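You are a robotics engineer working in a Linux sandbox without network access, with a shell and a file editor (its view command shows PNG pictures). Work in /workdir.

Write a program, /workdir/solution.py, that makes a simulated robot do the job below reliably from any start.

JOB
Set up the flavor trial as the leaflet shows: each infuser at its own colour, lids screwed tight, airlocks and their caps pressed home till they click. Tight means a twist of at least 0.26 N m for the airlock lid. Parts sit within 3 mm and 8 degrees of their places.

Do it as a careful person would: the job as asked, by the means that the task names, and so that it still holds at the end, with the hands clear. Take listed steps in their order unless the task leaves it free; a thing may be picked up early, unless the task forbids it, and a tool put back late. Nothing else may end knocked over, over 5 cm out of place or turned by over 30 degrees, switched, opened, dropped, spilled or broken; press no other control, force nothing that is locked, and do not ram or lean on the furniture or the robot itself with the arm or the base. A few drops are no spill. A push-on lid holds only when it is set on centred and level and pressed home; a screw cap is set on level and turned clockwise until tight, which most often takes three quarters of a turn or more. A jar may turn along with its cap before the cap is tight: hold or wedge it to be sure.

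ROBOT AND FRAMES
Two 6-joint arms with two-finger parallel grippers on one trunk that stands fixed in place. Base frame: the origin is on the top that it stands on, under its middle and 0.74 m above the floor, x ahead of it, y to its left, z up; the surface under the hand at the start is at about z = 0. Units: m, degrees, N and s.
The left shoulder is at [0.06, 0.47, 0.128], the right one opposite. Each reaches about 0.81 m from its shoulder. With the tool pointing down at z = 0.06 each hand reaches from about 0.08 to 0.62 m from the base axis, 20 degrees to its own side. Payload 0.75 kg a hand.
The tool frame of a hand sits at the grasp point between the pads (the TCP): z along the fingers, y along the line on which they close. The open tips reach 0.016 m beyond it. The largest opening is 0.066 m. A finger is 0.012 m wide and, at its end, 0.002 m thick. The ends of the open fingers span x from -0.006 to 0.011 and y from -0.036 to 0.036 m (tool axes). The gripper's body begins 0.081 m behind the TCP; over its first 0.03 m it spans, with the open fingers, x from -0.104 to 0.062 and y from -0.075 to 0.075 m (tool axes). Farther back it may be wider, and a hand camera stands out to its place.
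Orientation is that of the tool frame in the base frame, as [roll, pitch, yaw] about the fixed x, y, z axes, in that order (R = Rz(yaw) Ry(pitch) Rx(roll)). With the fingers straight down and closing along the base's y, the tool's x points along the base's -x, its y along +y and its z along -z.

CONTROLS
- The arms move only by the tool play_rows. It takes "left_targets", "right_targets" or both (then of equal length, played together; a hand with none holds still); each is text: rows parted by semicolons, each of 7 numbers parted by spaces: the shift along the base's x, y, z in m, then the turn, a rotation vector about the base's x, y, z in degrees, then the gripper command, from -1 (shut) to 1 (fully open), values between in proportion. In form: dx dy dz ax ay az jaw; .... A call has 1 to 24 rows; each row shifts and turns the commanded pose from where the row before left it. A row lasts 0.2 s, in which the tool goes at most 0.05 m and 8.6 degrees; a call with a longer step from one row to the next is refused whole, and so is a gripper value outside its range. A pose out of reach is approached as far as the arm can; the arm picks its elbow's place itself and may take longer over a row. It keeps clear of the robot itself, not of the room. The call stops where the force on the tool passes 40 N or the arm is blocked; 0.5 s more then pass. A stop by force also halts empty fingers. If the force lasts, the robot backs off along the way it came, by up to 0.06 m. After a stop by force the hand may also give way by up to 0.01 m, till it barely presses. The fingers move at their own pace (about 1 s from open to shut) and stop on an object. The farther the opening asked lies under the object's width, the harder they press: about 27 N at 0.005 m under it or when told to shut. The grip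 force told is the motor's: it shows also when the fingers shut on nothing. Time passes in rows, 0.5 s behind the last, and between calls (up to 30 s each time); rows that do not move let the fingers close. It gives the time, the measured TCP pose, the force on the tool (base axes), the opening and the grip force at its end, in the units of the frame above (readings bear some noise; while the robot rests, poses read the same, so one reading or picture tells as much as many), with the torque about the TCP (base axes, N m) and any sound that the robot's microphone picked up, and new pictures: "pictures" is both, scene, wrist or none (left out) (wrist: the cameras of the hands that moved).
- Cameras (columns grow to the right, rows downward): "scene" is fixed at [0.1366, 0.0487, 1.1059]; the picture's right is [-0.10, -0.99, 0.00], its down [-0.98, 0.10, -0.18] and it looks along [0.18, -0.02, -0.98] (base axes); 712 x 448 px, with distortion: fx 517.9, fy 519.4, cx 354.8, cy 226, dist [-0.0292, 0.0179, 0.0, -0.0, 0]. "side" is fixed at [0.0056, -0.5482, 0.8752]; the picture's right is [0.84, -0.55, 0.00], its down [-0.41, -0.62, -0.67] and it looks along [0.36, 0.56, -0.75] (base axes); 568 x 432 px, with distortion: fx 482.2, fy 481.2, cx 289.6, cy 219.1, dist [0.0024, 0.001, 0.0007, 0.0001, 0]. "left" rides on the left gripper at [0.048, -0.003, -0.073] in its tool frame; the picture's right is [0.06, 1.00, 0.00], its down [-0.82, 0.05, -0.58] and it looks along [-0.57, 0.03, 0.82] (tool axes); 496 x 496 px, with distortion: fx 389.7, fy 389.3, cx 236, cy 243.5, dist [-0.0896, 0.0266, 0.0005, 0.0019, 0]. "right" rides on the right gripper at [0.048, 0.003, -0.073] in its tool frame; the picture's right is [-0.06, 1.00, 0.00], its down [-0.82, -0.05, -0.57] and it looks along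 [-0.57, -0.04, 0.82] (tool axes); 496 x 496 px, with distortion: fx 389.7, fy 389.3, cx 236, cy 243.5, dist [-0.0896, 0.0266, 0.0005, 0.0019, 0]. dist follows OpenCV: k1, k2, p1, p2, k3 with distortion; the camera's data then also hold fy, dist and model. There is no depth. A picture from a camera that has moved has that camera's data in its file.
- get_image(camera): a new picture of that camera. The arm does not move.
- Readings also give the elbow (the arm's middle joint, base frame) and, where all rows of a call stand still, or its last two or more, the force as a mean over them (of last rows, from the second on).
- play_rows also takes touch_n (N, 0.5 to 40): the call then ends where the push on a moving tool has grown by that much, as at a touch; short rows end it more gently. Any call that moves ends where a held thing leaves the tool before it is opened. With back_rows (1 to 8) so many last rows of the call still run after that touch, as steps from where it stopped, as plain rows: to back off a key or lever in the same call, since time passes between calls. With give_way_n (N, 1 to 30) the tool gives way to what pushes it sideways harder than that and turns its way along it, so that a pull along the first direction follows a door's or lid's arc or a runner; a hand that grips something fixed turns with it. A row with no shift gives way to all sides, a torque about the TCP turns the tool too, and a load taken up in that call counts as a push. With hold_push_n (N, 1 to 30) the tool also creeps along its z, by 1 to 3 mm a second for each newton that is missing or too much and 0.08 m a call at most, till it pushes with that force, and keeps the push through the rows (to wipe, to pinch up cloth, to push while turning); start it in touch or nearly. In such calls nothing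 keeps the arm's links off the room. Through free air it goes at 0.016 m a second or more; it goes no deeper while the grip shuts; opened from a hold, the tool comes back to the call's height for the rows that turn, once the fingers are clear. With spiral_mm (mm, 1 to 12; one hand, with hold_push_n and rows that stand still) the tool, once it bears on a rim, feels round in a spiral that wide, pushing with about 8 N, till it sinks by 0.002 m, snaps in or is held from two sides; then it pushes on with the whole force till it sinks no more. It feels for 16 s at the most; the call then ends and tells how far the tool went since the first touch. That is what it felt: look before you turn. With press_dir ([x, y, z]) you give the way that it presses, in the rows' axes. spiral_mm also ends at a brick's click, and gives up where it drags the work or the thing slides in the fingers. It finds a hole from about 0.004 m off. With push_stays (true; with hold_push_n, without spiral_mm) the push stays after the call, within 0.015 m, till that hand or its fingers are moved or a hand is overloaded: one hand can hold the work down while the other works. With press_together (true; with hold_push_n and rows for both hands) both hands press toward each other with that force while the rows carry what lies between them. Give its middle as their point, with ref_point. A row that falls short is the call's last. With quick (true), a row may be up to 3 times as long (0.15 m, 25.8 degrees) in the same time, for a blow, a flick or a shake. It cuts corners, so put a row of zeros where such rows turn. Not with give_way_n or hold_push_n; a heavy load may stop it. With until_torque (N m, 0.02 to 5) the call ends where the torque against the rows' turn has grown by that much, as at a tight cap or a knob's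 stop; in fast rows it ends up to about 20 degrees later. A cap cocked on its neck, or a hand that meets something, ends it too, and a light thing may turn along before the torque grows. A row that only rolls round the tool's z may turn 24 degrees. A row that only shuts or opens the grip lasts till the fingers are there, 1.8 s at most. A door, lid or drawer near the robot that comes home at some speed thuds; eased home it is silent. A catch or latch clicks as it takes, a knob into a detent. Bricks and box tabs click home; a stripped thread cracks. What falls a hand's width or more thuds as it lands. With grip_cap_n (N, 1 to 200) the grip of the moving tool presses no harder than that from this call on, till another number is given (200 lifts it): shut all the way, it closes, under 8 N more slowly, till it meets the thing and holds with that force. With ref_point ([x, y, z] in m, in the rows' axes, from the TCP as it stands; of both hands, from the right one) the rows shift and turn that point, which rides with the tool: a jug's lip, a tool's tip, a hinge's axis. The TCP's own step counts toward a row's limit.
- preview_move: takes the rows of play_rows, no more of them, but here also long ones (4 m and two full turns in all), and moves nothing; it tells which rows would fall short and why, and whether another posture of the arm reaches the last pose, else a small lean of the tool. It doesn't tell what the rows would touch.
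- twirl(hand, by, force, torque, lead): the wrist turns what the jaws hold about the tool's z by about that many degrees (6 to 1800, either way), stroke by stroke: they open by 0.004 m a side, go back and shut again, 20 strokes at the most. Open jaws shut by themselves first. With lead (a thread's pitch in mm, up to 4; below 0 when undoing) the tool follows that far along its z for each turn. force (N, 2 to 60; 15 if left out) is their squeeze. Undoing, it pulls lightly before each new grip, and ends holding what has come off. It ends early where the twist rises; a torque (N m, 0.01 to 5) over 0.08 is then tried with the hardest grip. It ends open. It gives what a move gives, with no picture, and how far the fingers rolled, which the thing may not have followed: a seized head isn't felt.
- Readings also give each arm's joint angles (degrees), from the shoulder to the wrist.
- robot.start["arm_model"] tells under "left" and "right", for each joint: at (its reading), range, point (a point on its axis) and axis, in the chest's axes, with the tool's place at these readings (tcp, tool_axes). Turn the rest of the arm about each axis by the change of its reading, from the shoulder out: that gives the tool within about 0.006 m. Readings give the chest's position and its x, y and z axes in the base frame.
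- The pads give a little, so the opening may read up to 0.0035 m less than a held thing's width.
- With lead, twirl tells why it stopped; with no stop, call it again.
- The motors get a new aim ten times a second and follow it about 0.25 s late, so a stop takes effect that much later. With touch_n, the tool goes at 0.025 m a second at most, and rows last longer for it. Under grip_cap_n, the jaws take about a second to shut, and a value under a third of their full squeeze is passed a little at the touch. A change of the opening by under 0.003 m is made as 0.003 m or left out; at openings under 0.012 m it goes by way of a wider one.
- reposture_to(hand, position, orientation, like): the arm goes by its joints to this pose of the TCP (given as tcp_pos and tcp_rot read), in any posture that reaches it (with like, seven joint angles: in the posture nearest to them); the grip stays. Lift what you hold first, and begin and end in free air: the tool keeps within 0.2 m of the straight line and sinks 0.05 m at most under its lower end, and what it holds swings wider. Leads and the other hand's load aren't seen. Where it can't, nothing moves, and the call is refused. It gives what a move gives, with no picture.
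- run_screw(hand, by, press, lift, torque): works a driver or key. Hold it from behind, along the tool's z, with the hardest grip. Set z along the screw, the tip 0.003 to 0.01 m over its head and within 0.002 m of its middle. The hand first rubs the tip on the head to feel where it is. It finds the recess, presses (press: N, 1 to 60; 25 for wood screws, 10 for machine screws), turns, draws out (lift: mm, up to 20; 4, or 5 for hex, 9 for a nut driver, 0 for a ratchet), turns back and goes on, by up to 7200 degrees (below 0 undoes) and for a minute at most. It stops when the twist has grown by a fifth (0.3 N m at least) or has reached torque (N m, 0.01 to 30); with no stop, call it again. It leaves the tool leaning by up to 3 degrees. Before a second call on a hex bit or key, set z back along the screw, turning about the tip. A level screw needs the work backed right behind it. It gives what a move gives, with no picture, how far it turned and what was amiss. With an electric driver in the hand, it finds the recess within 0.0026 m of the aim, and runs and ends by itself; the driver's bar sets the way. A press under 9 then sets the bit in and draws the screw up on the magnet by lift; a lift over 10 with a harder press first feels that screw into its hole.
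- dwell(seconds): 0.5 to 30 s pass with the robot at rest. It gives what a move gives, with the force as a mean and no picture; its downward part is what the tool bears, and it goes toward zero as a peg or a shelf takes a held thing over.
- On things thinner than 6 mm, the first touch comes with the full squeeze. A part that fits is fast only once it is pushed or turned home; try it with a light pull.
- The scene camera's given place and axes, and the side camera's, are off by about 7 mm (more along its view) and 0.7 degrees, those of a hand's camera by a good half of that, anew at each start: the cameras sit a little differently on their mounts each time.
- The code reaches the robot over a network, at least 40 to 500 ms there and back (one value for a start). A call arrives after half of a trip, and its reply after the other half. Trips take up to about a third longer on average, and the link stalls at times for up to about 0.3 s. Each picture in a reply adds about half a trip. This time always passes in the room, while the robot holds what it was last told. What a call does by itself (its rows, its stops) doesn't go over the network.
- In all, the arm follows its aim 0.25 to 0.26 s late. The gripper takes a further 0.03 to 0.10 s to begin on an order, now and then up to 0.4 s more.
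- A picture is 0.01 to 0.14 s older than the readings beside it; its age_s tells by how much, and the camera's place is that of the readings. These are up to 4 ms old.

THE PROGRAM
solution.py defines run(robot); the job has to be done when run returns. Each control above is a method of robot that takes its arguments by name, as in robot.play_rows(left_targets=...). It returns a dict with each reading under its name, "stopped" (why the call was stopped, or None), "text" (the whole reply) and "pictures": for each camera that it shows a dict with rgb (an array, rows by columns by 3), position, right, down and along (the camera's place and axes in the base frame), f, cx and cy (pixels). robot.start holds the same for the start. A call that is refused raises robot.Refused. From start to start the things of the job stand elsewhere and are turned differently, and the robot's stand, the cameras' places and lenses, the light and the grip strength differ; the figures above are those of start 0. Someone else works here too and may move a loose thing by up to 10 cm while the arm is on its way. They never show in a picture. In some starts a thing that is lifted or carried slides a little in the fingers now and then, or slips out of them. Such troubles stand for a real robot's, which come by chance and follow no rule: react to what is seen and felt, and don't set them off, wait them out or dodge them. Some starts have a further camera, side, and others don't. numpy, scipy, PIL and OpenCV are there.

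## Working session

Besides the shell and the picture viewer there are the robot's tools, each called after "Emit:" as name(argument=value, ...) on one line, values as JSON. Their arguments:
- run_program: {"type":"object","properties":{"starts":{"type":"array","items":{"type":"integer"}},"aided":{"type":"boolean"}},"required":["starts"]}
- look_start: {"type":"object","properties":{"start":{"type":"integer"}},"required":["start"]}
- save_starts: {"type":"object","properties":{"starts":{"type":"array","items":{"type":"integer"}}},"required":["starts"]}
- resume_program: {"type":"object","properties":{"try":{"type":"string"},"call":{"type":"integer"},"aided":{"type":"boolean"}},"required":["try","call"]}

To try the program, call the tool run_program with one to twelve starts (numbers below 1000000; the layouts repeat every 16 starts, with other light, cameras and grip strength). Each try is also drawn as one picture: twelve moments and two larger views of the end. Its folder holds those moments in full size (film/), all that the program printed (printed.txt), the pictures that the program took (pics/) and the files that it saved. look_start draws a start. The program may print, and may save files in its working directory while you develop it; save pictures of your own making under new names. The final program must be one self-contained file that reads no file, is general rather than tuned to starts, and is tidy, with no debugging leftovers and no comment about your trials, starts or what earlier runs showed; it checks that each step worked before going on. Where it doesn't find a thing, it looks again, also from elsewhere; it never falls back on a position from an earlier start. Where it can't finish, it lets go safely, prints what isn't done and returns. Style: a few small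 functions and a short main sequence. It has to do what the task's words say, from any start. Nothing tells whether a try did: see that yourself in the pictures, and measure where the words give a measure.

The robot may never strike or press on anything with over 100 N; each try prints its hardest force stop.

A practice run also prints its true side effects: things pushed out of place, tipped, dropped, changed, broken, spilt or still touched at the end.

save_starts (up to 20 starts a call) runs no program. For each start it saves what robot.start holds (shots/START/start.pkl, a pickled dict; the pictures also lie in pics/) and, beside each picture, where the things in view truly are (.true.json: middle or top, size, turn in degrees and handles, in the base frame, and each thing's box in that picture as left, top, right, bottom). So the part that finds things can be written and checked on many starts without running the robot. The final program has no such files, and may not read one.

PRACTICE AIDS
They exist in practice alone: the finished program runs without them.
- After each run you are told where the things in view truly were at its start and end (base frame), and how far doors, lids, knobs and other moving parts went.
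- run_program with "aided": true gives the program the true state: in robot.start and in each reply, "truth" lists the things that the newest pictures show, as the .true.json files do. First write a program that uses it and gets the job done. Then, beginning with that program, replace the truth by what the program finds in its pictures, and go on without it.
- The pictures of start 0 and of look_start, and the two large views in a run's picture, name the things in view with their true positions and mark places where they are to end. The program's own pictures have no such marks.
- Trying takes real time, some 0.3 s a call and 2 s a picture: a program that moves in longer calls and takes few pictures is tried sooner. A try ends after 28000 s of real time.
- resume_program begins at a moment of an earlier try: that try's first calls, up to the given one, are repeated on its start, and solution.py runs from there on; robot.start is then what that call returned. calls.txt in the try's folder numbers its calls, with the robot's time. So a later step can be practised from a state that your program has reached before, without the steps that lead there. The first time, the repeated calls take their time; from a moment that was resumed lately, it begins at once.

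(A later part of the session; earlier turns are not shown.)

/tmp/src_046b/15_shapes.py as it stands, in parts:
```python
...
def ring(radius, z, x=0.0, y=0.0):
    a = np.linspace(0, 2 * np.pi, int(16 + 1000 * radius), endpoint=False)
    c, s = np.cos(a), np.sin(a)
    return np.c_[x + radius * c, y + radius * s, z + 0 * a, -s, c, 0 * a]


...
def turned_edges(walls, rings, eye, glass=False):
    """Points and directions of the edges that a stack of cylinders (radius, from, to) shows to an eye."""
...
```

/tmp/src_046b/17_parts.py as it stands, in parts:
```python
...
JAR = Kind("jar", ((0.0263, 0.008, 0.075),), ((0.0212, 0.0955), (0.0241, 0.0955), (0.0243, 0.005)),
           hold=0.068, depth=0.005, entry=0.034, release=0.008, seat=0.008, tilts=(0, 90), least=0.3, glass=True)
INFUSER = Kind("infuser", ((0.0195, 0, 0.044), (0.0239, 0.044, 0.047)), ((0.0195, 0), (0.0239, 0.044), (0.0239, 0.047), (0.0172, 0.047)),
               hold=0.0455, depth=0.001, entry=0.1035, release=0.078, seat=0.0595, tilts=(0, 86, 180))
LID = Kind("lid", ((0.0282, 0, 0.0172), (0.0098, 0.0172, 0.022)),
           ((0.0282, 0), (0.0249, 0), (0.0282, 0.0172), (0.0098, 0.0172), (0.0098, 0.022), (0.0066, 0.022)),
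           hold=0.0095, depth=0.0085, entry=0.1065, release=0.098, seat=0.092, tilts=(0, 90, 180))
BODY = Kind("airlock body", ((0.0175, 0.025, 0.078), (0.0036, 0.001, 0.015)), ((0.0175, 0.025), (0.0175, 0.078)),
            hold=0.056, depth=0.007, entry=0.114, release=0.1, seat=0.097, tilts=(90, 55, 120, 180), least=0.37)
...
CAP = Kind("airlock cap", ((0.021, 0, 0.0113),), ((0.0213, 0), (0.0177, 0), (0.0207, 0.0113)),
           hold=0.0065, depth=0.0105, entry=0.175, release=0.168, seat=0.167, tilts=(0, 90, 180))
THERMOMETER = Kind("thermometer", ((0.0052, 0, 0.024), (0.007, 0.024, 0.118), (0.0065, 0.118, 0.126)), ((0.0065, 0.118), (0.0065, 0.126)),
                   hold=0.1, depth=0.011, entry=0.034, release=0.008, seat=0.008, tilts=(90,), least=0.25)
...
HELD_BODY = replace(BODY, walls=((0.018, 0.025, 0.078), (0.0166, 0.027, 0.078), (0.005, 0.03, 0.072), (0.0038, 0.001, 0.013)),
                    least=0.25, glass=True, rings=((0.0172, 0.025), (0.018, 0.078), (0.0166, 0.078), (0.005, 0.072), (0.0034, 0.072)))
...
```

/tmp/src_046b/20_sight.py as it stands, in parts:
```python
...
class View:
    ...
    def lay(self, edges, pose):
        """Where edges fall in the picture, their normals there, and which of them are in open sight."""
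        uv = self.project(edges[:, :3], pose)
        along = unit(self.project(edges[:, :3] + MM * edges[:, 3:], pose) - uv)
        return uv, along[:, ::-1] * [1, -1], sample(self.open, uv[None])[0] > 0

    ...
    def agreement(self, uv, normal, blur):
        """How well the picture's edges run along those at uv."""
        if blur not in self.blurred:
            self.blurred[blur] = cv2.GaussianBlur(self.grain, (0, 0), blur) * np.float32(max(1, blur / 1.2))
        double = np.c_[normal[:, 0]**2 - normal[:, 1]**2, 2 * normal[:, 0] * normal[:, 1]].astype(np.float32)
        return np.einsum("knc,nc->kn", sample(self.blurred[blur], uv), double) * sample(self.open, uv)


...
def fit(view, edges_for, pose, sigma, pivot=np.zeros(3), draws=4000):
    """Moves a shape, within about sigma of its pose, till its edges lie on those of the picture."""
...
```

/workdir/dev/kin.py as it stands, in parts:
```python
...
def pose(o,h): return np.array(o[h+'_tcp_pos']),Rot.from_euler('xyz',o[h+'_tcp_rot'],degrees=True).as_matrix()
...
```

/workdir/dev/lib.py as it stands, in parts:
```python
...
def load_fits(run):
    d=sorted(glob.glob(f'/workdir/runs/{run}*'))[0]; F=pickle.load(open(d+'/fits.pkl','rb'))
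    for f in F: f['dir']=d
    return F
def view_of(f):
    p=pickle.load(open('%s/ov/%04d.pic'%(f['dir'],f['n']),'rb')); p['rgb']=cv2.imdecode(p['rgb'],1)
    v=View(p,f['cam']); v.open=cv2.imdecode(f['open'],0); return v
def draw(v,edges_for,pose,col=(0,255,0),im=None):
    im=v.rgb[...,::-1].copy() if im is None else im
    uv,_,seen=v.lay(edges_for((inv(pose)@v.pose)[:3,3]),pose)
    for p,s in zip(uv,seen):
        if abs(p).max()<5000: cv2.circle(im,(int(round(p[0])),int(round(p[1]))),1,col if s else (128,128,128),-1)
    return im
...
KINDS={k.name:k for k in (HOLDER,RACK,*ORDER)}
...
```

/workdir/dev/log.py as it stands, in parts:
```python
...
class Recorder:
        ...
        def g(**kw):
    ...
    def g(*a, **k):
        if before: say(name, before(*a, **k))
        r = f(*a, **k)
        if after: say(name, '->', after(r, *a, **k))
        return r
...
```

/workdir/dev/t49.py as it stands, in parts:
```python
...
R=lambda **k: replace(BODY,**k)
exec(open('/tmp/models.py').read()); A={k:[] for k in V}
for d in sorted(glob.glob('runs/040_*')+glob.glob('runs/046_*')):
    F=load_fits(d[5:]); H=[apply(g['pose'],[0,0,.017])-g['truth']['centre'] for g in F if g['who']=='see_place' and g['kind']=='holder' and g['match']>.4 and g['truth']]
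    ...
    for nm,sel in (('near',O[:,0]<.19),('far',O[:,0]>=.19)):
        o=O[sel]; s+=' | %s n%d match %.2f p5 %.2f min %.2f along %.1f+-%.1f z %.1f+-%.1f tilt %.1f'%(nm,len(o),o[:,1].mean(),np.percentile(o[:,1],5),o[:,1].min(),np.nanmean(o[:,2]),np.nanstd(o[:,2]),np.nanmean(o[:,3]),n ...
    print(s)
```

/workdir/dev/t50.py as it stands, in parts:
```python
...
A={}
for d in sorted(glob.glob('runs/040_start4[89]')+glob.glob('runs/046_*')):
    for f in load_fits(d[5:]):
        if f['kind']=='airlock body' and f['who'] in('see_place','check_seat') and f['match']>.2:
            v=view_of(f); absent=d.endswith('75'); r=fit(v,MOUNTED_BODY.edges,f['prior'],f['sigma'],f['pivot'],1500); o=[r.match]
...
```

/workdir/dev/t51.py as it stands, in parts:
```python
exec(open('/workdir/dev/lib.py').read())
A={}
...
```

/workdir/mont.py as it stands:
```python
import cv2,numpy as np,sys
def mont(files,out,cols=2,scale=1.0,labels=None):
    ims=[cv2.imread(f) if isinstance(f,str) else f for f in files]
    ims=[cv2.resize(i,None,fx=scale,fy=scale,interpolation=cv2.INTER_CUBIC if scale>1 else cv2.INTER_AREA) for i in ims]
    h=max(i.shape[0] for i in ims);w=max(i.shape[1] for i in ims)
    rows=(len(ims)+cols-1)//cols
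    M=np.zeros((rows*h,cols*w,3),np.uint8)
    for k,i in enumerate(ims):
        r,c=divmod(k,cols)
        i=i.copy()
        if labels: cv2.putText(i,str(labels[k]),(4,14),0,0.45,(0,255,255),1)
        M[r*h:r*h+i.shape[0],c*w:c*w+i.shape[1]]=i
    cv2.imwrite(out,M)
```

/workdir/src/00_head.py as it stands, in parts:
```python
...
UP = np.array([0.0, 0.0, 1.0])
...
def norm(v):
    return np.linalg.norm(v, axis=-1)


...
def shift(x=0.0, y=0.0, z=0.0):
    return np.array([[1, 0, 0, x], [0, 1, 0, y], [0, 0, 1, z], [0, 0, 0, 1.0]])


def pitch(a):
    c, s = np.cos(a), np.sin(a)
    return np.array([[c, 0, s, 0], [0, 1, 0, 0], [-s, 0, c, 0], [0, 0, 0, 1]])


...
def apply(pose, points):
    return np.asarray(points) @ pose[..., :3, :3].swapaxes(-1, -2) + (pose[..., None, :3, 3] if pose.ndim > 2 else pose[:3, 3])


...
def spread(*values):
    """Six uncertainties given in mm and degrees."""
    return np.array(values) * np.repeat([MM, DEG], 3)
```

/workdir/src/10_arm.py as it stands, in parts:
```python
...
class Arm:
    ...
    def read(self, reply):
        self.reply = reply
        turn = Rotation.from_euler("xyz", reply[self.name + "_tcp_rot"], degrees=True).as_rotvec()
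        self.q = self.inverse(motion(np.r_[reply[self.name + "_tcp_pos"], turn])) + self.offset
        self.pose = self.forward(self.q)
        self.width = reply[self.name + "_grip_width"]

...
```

View /workdir/v/a.png

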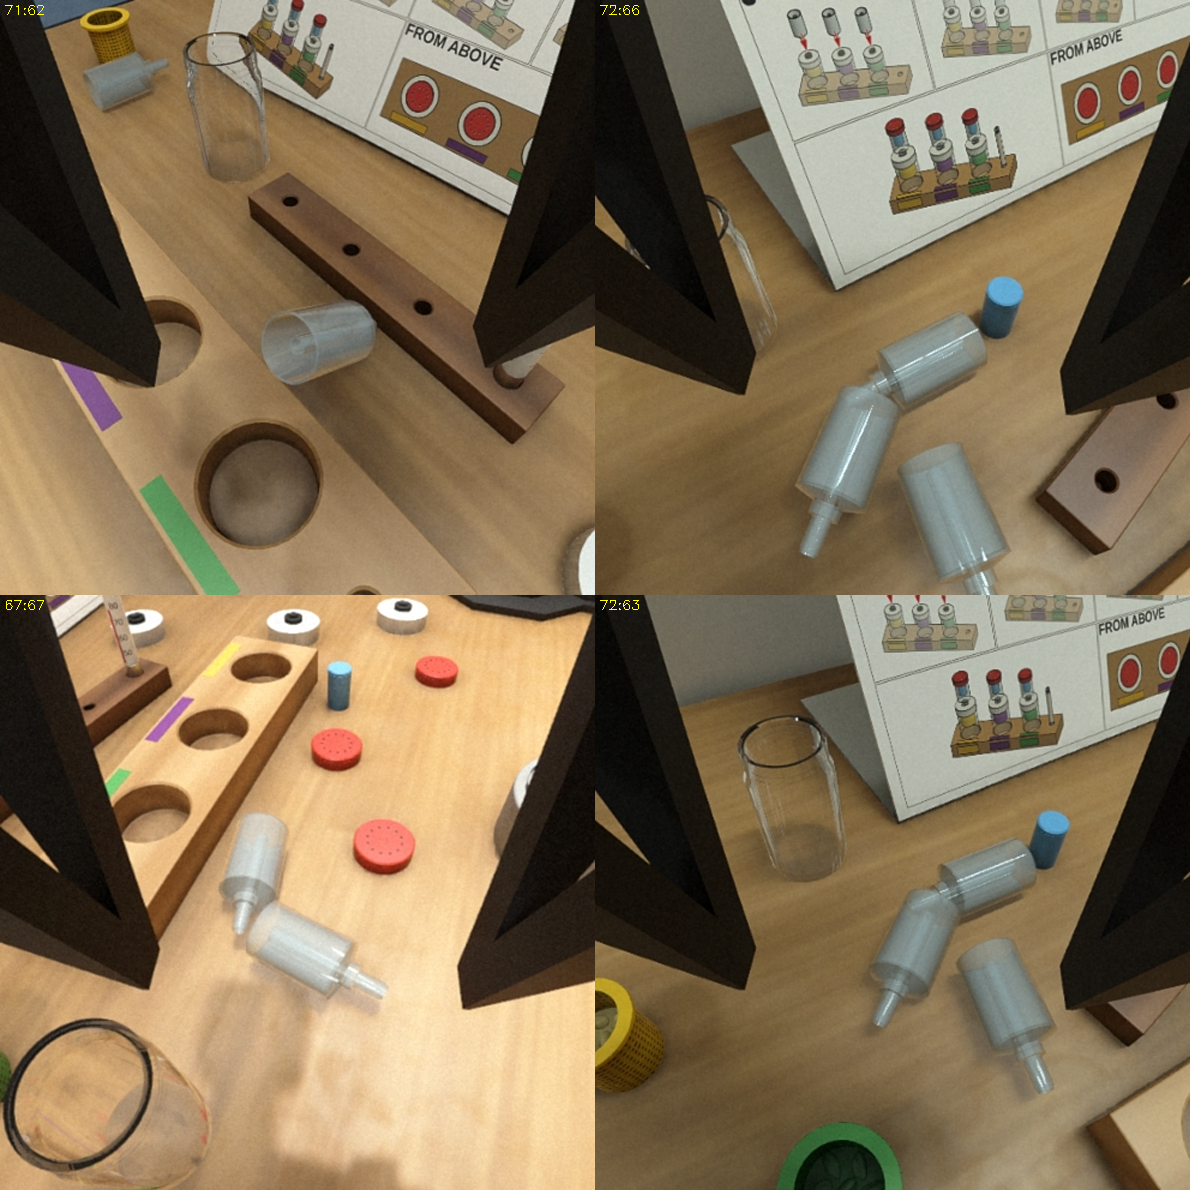

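```bash
cd /workdir && cat > dev/t52.py <<'E'
exec(open('/workdir/dev/lib.py').read())
from itertools import groupby
R=lambda **k: replace(BODY,**k)
W=((.018,.025,.078),(.004,.001,.016)); M=((.018,.078),(.0166,.078))
V={'now':BODY,'two':R(walls=W,rings=M+((.0175,.025),)),'collar':R(walls=W+((.007,.017,.021),),rings=M+((.0175,.025),(.007,.017),(.0035,0))),
   'one':R(walls=W,rings=((.018,.078),(.0175,.025),(.007,.017),(.0035,0)))}
A={}
for d in sorted(glob.glob('runs/046_*')+glob.glob('runs/040_*')):
    F=[f for f in load_fits(d[5:]) if f['who']=='examine' and f['kind']=='airlock body' and f['match']>.37 and abs(f['pose'][2,2])<.2]
    for f in F[:9]:
        v=view_of(f); p=f['pose']; q=p@shift(z=.0515)@pitch(np.pi)@shift(z=-.0515); near=f['sigma'][1]>.003; o=[]
        for k,m in V.items():
            a,b=(fit(v,m.edges,x,spread(1,1.5,2,1,1,.01),UP*.04,600) for x in (p,q)); o+=[a.match,a.match-b.match]
        A.setdefault(near,[]).append(o)
        if min(o[1::2])<.04: print(d[5:],f['n'],near,np.array(o)*100,flush=True)
for k,O in A.items(): O=np.array(O)*100; print('near' if k else 'far',len(O),'\nmean',O.mean(0),'\nmin',O.min(0),'\np5',np.percentile(O,5,axis=0))
E
timeout 570 python3 dev/t52.py 046
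```

```text
040_start48 68 False [52.4 18.8 48.6 16.8 26.9  2.6 26.1  1.4]
040_start48 647 False [52.6  1.1 51.1 -1.5 51.1 18.2 54.3 20.9]
040_start48 689 True [58.1  7.9 54.   0.6 54.  20.8 57.9 24.6]
040_start48 694 False [56.7  9.9 54.1  3.4 54.1 25.5 57.6 28.4]
040_start49 600 True [54.8 -1.5 52.2 -4.9 53.8 14.9 60.6 17. ]
040_start49 603 False [53.6  1.6 53.1  0.7 54.5 20.1 60.6 21.8]
040_start49 645 True [53.5  5.2 52.8  3.  53.6 18.3 63.9 26.2]
040_start53 76 False [55.5 19.2 55.6 21.6 36.3  3.3 35.4  1.7]
040_start54 61 False [55.5 21.9 50.2 18.2 32.3  9.  25.1  2.2]
040_start54 64 False [63.5 22.  58.3 13.5 34.3 -1.6 27.7 -2.4]
040_start57 635 True [54.2  7.3 48.3  3.5 48.3 21.9 51.5 24.6]
040_start57 731 False [59.5  6.5 55.7  0.9 56.9 17.9 65.3 23.2]
040_start58 716 False [62.4  5.7 56.6  1.1 56.6 24.2 63.  30. ]
046_start67 64 False [49.8 17.7 45.1 17.3 29.4  1.7 28.7  1.4]
046_start67 70 False [52.9 20.  44.9 14.5 32.1 10.3 24.7  3. ]
046_start67 630 True [39.5  3.7 38.   5.1 38.  19.1 42.  23. ]
046_start67 634 False [50.4  8.3 42.7  1.9 42.7 16.8 49.4 23.5]
046_start68 761 True [50.9  3.6 48.  21.7 38.8 12.4 39.3 -3.2]
046_start69 74 False [62.2 21.2 60.4 21.5 41.6  5.2 39.5  2.4]
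046_start69 977 True [52.9  1.9 50.3  4.4 50.3 23.3 53.6 26.2]
046_start69 981 False [43.7 -5.2 48.   5.5 48.  20.1 52.6 24.5]
046_start71 596 False [47.1  9.5 39.6  2.8 39.6 16.8 44.7 21.9]
046_start71 637 True [44.7  3.8 42.7  6.2 42.7 22.5 45.9 25.3]
046_start71 642 False [42.6 -0.4 43.5  3.5 43.5 20.5 50.1 27.8]
046_start72 63 False [53.7 17.9 49.4 16.9 32.6  2.6 31.7  2. ]
046_start72 66 False [40.5 13.1 37.6  9.6 25.8  2.9 26.   2.9]
046_start72 69 False [48.8 20.2 44.9 18.2 32.4  4.1 31.6  3.6]
046_start72 592 False [43.2  3.2 52.5 11.6 52.  23.2 51.9 21.2]
046_start72 632 True [49.9  1.5 46.3  0.8 42.8 -2.6 45.4 -0. ]
046_start75 86 True [55.6  0.5 48.2 -4.  49.6 12.3 60.2 19.7]
046_start75 93 True [49.   9.2 51.7 18.4 43.2 12.9 41.3  3.8]
046_start75 98 False [53.9  6.5 54.3 17.8 44.6 10.1 39.8 -2.4]
046_start77 573 True [50.6  2.1 56.4 11.4 56.4 27.1 57.8 28.7]
046_start77 578 False [58.8  8.4 55.1  0.8 55.1 23.9 61.3 30. ]
046_start78 629 False [46.5 19.5 43.2 17.6 23.7  3.4 22.6  4. ]
046_start78 657 False [47.8 19.3 44.4 17.5 25.   3.7 23.9  4.2]
046_start78 671 False [48.3 19.  46.  17.9 25.8  3.7 24.7  4. ]
far 93 
mean [53.6 15.2 50.2 13.4 43.  15.9 43.6 15.6] 
min [40.5 -5.2 36.2 -1.5 23.3 -1.6 22.6 -2.4] 
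p5 [43.2  4.  39.9  1.6 25.8  3.1 24.7  1.9]
near 44 
mean [53.6  9.3 51.   9.  50.5 21.1 54.8 23.8] 
min [39.5 -1.5 38.  -4.9 38.  -2.6 39.3 -3.2] 
p5 [44.4  1.5 40.9  0.6 40.4 12.5 41.4  5.5]
```

```bash
cd /workdir && cat > dev/t53.py <<'E'
exec(open('/workdir/dev/lib.py').read())
MID={BODY:.0515,JAR:.048,LID:.0086,CAP:.0056,INFUSER:.0235,THERMOMETER:.063}
A={}
for d in sorted(glob.glob('runs/046_*')):
    F=load_fits(d[5:])
    for e,f in zip(F,F[1:]):
        if f['who']=='see_held' and e['who'] in('examine','refine') and f['match']>.25 and KINDS[f['kind']] in MID:
            k=KINDS[f['kind']]; m=HELD_BODY if k is BODY else k; v=view_of(f); p=f['pose']; q=p@shift(z=MID[k])@pitch(np.pi)@shift(z=-MID[k])
            a,b=(fit(v,m.edges,x,spread(2,.7,2,.7,5,.01),UP*MID[k],1000) for x in (p,q))
            A.setdefault(k.name,[]).append((a.match,b.match,a.match-b.match))
for k,O in A.items(): O=np.array(O)*100; print(k,len(O),'mean',O.mean(0),'margins',np.sort(O[:,2])[:6])
E
timeout 570 python3 dev/t53.py
```

```text
jar 31 mean [43.9 31.8 12. ] margins [2.8 3.5 3.7 5.9 8.  9.6]
infuser 30 mean [72.3 37.8 34.4] margins [18.  23.  24.1 25.8 25.9 26. ]
lid 39 mean [64.4 40.8 23.6] margins [ 9.5 12.8 14.1 14.5 16.  16.7]
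airlock body 30 mean [46.  28.5 17.5] margins [ 5.4  6.9  7.6  7.9 10.7 12.2]
airlock cap 13 mean [69.9 41.6 28.3] margins [19.4 20.5 22.3 22.8 26.6 27.3]
thermometer 4 mean [62.9 46.5 16.3] margins [ 0.  12.8 15.1 37.5]
```

```bash
cd /workdir && cat > dev/t54.py <<'E'
exec(open('/workdir/dev/lib.py').read())
MID={BODY:.0515,JAR:.048,LID:.0086,CAP:.0056,INFUSER:.0235,THERMOMETER:.063}
R=lambda **k: replace(BODY,**k)
W=((.018,.025,.078),(.004,.001,.016)); M=((.018,.078),(.0166,.078))
VB={'held':HELD_BODY,'one':R(walls=W,rings=((.018,.078),(.0175,.025),(.007,.017),(.0035,0))),'hc':replace(HELD_BODY,rings=HELD_BODY.rings+((.007,.017),))}
A={}
for d in sorted(glob.glob('runs/046_*')+glob.glob('runs/040_*')):
    F=load_fits(d[5:])
    for f in F:
        if f['who']=='examine' and abs(f['sigma'][1]-.003)<1e-5 and f['match']>.3 and KINDS[f['kind']] in MID:
            k=KINDS[f['kind']]; v=view_of(f); p=f['pose']; q=p@shift(z=MID[k])@pitch(np.pi)@shift(z=-MID[k])
            if k is not BODY and '040' in d: continue
            for nm,m in (VB.items() if k is BODY else [('',k)]):
                a,b=(fit(v,m.edges,x,spread(1.5,1.5,2,1,1,.01),UP*MID[k],600) for x in (p,q))
                A.setdefault(k.name+nm,[]).append((a.match,b.match,a.match-b.match))
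for k,O in A.items(): O=np.array(O)*100; print(k,len(O),'mean',O.mean(0),'margins',np.sort(O[:,2])[:8])
E
timeout 570 python3 dev/t54.py
```

```text
airlock bodyheld 52 mean [37.3 26.6 10.7] margins [0.4 1.6 2.  3.3 4.4 7.1 7.2 7.2]
airlock bodyone 52 mean [55.2 33.3 21.9] margins [-12.5 -11.8 -11.7  -5.2  -4.9  -0.8  -0.4  16.6]
airlock bodyhc 52 mean [33.2 23.8  9.5] margins [2.  2.3 3.1 3.7 4.3 5.5 6.  6.3]
jar 31 mean [55.1 39.2 15.8] margins [ 5.4  8.  10.1 10.7 13.3 13.5 13.8 13.8]
infuser 30 mean [80.1 36.2 43.9] margins [27.2 28.1 28.3 28.7 29.9 33.7 38.2 39.1]
lid 39 mean [66.8 43.2 23.6] margins [10.3 16.6 18.3 19.1 19.2 19.3 19.5 19.8]
airlock cap 13 mean [64.4 39.3 25.1] margins [15.6 17.6 18.3 19.1 19.8 20.7 21.1 24.8]
thermometer 4 mean [64.  43.8 20.1] margins [16.  19.8 21.2 23.5]
```

```bash
cd /workdir && cat > /tmp/t.py <<'E'
exec(open('/workdir/dev/lib.py').read())
R=lambda **k: replace(BODY,**k)
W=((.018,.025,.078),(.004,.001,.016))
m=R(walls=W,rings=((.018,.078),(.0175,.025),(.007,.017),(.0035,0)))
I=[]
for d in sorted(glob.glob('runs/046_*')+glob.glob('runs/040_*')):
    for f in load_fits(d[5:]):
        if f['who']=='examine' and abs(f['sigma'][1]-.003)<1e-5 and f['match']>.3 and f['kind']=='airlock body':
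            v=view_of(f); p=f['pose']; q=p@shift(z=.0515)@pitch(np.pi)@shift(z=-.0515)
            a,b=(fit(v,m.edges,x,spread(1.5,1.5,2,1,1,.01),UP*.0515,600) for x in (p,q))
            if a.match<b.match+.1 and len(I)<6:
                print(d,f['n'],a.match,b.match); I.append(draw(v,m.edges,a.pose))
cv2.imwrite('v/a.png',np.vstack([np.hstack(I[:3]),np.hstack(I[3:6])]))
E
timeout 570 python3 /tmp/t.py
```

```text
runs/040_start49 665 0.39574563914331895 0.4448073250906808
runs/040_start58 791 0.47247782792195236 0.4769322841982298
runs/046_start68 766 0.3448457630402451 0.461474997656686
runs/046_start69 1073 0.4048597123887804 0.5225848811013358
runs/046_start69 1088 0.4134632067733936 0.5387649859412241
runs/046_start72 640 0.42418705333362927 0.4758561611175537
```

View /workdir/v/a.png

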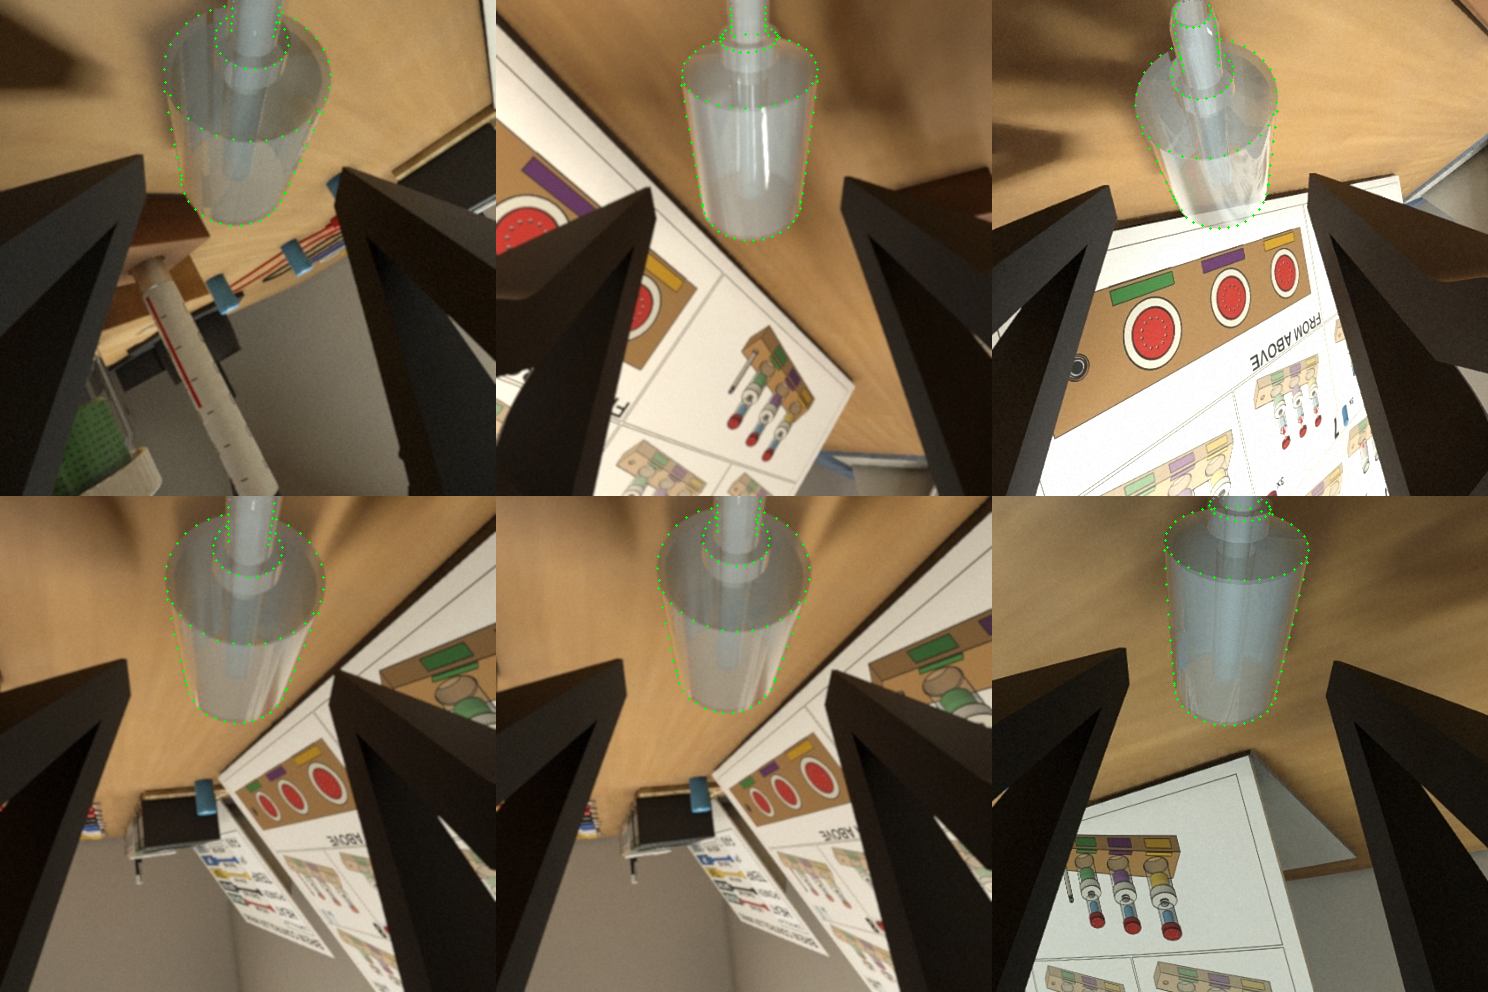

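```bash
cd /workdir && cat > /tmp/t.py <<'E'
exec(open('/workdir/dev/lib.py').read())
R=lambda **k: replace(BODY,**k)
W=((.018,.025,.078),(.004,.001,.016))
m=R(walls=W,rings=((.018,.078),(.018,.025)))
Z=np.arange(-.002,.0271,.001); RR=np.arange(.002,.0091,.0005); S=np.zeros((len(Z),len(RR))); n=0; WS=np.zeros((len(Z),len(RR))); WN=WS+1e-9; SN=WS+1e-9
for d in sorted(glob.glob('runs/046_*')+glob.glob('runs/040_*')):
    for f in load_fits(d[5:]):
        if f['who']=='examine' and f['match']>.37 and f['kind']=='airlock body':
            eye=(inv(f['pose'])@f['cam'])[:3,3]
            if eye[2]>-.02 or norm(eye)>.2: continue
            v=view_of(f); p=fit(v,m.edges,f['pose'],spread(1.5,1.5,2,1,1,.01),UP*.0515,600).pose; n+=1; eye=(inv(p)@v.pose)[:3,3]
            for i,z in enumerate(Z):
                for j,r in enumerate(RR):
                    uv,nm,seen=v.lay(ring(r,z),p); S[i,j]+=v.agreement(uv[None],nm,.6).sum(); SN[i,j]+=seen.sum()
                    uv,nm,seen=v.lay(turned_edges(((r,z-.0005,z+.0005),),(),eye,True),p); WS[i,j]+=v.agreement(uv[None],nm,.6).sum(); WN[i,j]+=seen.sum()
print(n,RR*1000)
for z,a,b in zip(Z,S/SN,WS/WN): print('%3.0f'%(z*1000),(a*100).astype(int),(b*100).astype(int))
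E
timeout 570 python3 /tmp/t.py
```

```text
14 [2.  2.5 3.  3.5 4.  4.5 5.  5.5 6.  6.5 7.  7.5 8.  8.5 9. ]
 -2 [ 12   9   6   1  10   7   2 -17 -15 -17 -17 -17 -16 -19 -15] [46 42 27 41 45 16 16 -2  4  0 -1  2 -1  1  1]
 -1 [  3   4   6  23  13  -6 -14 -14 -17 -13 -19 -18 -15 -16 -14] [47 47 28 50 33 24  1  1  2 -1 -4 -1 -4  3 -5]
  0 [  8  19  10  -8  -2   0  -5 -11 -15 -14 -16 -15 -15 -14 -16] [42 36 19 18 22 53 13  3 -1  3  0  0 -2  0 -2]
  1 [ 14  -5 -10  -6   0   0  -2  -9  -9 -11 -13 -13 -15 -16 -15] [12  0  0 27 35 44 40 10  1  8  1  0  3  0 -1]
  2 [-13  -4   1   2  -3  -2   4  -3  -7  -9 -13 -14 -15 -14 -14] [-31  -1  35  53  54  44  47  15   2   5   0   0   1  -4  -4]
  3 [ -5   0   0   4   7   4   6   0  -8 -11 -14 -14 -15 -16 -13] [15 45 50 52 57 45 57 17  1  0  3  0 -3 -6 -3]
  4 [  3   3   9   8   7   5   6  -3 -10 -15 -12 -14 -12 -12 -14] [23 44 46 43 54 49 59 19  6 -1 -2 -1  0 -3 -2]
  5 [  5  11  13  10   7   6   6  -2 -10 -14 -13 -14 -12 -13 -13] [26 34 47 50 53 51 65 18  3 -3  0  0  0  2  0]
  6 [  1   4   7  11  10   6   5  -4 -11 -13 -10 -11 -14 -12 -15] [28 43 48 49 57 55 64 17  2  1  1  0  0 -3 -2]
  7 [  1   2   4   6   6   6   7  -3 -10 -12 -12 -13 -13 -11 -13] [28 43 48 55 55 55 65 15 -1 -2 -1  2  1  2  2]
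  8 [  1   2   5   5   2   1   1  -5 -11 -12 -10 -10 -13 -13 -13] [ 28  40  50  53  52  49  50   1 -13 -10 -12  -9  -7  -4   0]
  9 [  5   7   7   4   4   4   1  -7 -13 -12 -15 -13 -11 -12 -12] [ 29  45  52  45  45  47  38  -9 -21 -18 -22 -23 -20 -14 -10]
 10 [  7  10   9   4   2   2   0  -6 -13 -15 -15 -13 -12 -10  -7] [ 28  49  48  37  46  48  41   7  -6  -2  -8  -6 -16 -18 -17]
 11 [  5   9   8   3   2   2   0  -6 -11 -12 -14 -13 -10  -7  -4] [28 51 49 40 46 49 40  6 -1  3  4  7  2  6  5]
 12 [  3   6   6   2   2   3   2  -5 -11 -10  -9  -8  -8  -7  -8] [30 52 52 43 49 51 50 15  3  4  3  5  1  4  7]
 13 [  5   7   5   0   0   1   0  -6  -9  -8  -5  -5 -10 -10  -6] [33 52 49 35 47 49 49 16  8  6  8  5 -6 -2  4]
 14 [ 4  6  4  0  1  1 -2 -4 -3 -2 -6 -5 -2  0  4] [32 52 44 30 45 48 38 13  8  8 11 17  6  5  5]
 15 [ 2  4  1 -3 -2  0  3  8  6  4  1  0  3  6  0] [32 51 42 31 41 48 48 26 21 23 30 32  6  2  5]
 16 [ 1  4  3  1  7 20 21  0 -6 -1 10 23  4 -7 -8] [31 52 47 32 42 48 51 23 23 29 34 44 13  2  7]
 17 [10 17 16 10 12  9  5  2  0  1  0 -4 -5 -8 -7] [ 26  43  38  20  34  36  27   3   4   6   0  13  -3 -11  -8]
 18 [ 2  6 10 10  3 -4 -6 -6  0 -2 -6 -6 -6 -8 -9] [  4  15  16   7  10  11  -2 -19 -18   0  11   6  -3 -10 -13]
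 19 [ 11  11   3  -6 -11 -11  -5  -4  -3  -1  -2  -3  -5  -7  -6] [  3   0  -3  -9 -14 -17 -10  -1  17  29  24  21   8  -3  -3]
 20 [11  9  5 -1 -1  0 -2 -5 -2  1  0 -1 -2 -2 -1] [ 5 12 13  0  4  9 13 12 21 34 35 37 13 -6 -5]
 21 [ 4  6  6  3  1  0 -1 -3  0  3  5  5  7  4  0] [18 36 25  9 10 10 13 11 23 37 43 47 19  0 -1]
 22 [ -2   1  -3 -10  -7  -5  -3  -1   2   6  13  24  11  -1  -3] [35 48 35 10  9  6  4  3 25 42 42 49 21  3  2]
 23 [  1  -2 -10 -14 -14 -11  -5   1   8  13  11   9   3  -1  -4] [ 33  48  22 -13 -17 -10   0  14  35  43  39  41  15   2   2]
 24 [-4 -2 -3 -4 -4 -3 -3 -2  1  4  0 -1 -3 -3 -1] [ 11  24  -7 -16 -15   0  13  22  31  34  26  28  10   3   3]
 25 [  8  13   9  -2 -10 -10  -8  -3   0  -1  -3  -4  -5  -6  -4] [ 4 20  7  0  1  5  6 12 20 18 16 16  5  5  5]
 26 [ 1  2  0 -5 -5 -2 -2  0  0 -3 -6 -7 -9 -8 -6] [ 2 20  8 -1  8 23 21 17 14 10 12  9  3  4  4]
 27 [ 8  8  3  0  2  8 13  3 -4 -7 -8 -8 -9 -8 -6] [29 47 28 19 13 27 24 16 13  3  3  4  3  2  4]
```

```bash
cd /workdir && cat > dev/t52.py <<'E'
exec(open('/workdir/dev/lib.py').read())
R=lambda **k: replace(BODY,**k)
exec(open('/tmp/models.py').read())
A={}
for d in sorted(glob.glob('runs/046_*')+glob.glob('runs/040_*')):
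    F=load_fits(d[5:]); H=[apply(g['pose'],[0,0,.017])-g['truth']['centre'] for g in F if g['who']=='see_place' and g['kind']=='holder' and g['match']>.4 and g['truth']]
    common=np.median(H,0)*[1,1,0]
    F=[f for f in F if f['who']=='examine' and f['kind']=='airlock body' and f['match']>.37 and abs(f['pose'][2,2])<.2]
    for f in F[:9]:
        v=view_of(f); p=f['pose']; q=p@shift(z=.0515)@pitch(np.pi)@shift(z=-.0515); near=round(f['sigma'][1]*1000)
        t=f['truth']['centre']+common if f['truth'] and norm(apply(f['pose'],[0,0,.039])-f['truth']['centre'])<.025 else np.full(3,np.nan)
        for k,m in V.items():
            a,b=(fit(v,m.edges,x,spread(1.5,1.5,2.5,1,1,.01),UP*.04,400) for x in (p,q))
            A.setdefault((near,k),[]).append([a.match,a.match-b.match,((a.match-.2)*a.points-(b.match-.2)*b.points)/a.points,(apply(a.pose,[0,0,.039])-t)@a.pose[:3,2]*10])
for k,O in sorted(A.items()): O=np.array(O)*100; print(k,len(O),'match %.0f min %.0f'%(O[:,0].mean(),O[:,0].min()),'margin',np.sort(O[:,1])[:4],'total',np.sort(O[:,2])[:4],'%.0f'%O[:,2].mean(),'along %.1f+-%.1f'%(np.nanmean(O[:,3]),np.nanstd(O[:,3])))
E
cat > /tmp/models.py <<'E'
C=(.018,.025,.078); M=((.018,.078),(.0166,.078)); S=(.0048,.002,.015); K=(.0074,.019,.023)
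V={'now':BODY,'s5':R(walls=(C,S),rings=M+((.0178,.025),)),'s5k':R(walls=(C,S,K),rings=M+((.0178,.025),)),'s5kr':R(walls=(C,S,K),rings=M+((.0178,.025),(.0075,.0163)))}
E
timeout 570 python3 dev/t52.py
```

```text
(2, 'now') 60 match 53 min 41 margin [13.1 14.7 14.8 14.8] total [13.3 14.4 14.4 14.6] 19 along 0.8+-1.8
(2, 's5') 60 match 46 min 30 margin [3.7 4.6 4.9 5. ] total [-0.6  0.5  3.9  3.9] 10 along 0.9+-1.8
(2, 's5k') 60 match 46 min 33 margin [7.  7.9 8.8 8.8] total [0.6 3.7 5.7 6.3] 13 along 0.8+-1.8
(2, 's5kr') 60 match 38 min 21 margin [-2.4 -1.8  2.   3. ] total [-6.5 -1.8 -0.4  0.1] 9 along 0.8+-1.8
(3, 'now') 33 match 55 min 41 margin [-5.2 -0.4  1.2  1.6] total [-12.5  -5.6  -5.4  -2. ] 4 along 2.2+-2.0
(3, 's5') 33 match 52 min 41 margin [-2.9 -2.2 -1.5 -1.3] total [4.2 5.8 6.6 7.1] 11 along 0.9+-1.4
(3, 's5k') 33 match 52 min 41 margin [-0.3 -0.3  0.5  0.8] total [4.6 6.3 6.9 7.6] 12 along 0.9+-1.4
(3, 's5kr') 33 match 52 min 41 margin [ 9.4 10.1 10.1 10.5] total [ 9.9 10.  10.7 10.8] 16 along 0.9+-1.4
(8, 'now') 44 match 54 min 40 margin [-1.4  0.5  1.3  2. ] total [-5.3 -4.6 -2.6 -1.8] 5 along 1.5+-2.4
(8, 's5') 44 match 51 min 38 margin [-8.3 -8.2 -2.9 -1.1] total [-5.7  1.7  4.9  4.9] 11 along 0.9+-1.7
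(8, 's5k') 44 match 51 min 38 margin [-5.6 -4.2 -2.8  0.7] total [-15.8   2.3   5.    6.1] 11 along 0.9+-1.7
(8, 's5kr') 44 match 50 min 38 margin [-7.4  7.   7.  10.6] total [ 2.6  8.2  9.5 10.8] 15 along 0.8+-1.6
```

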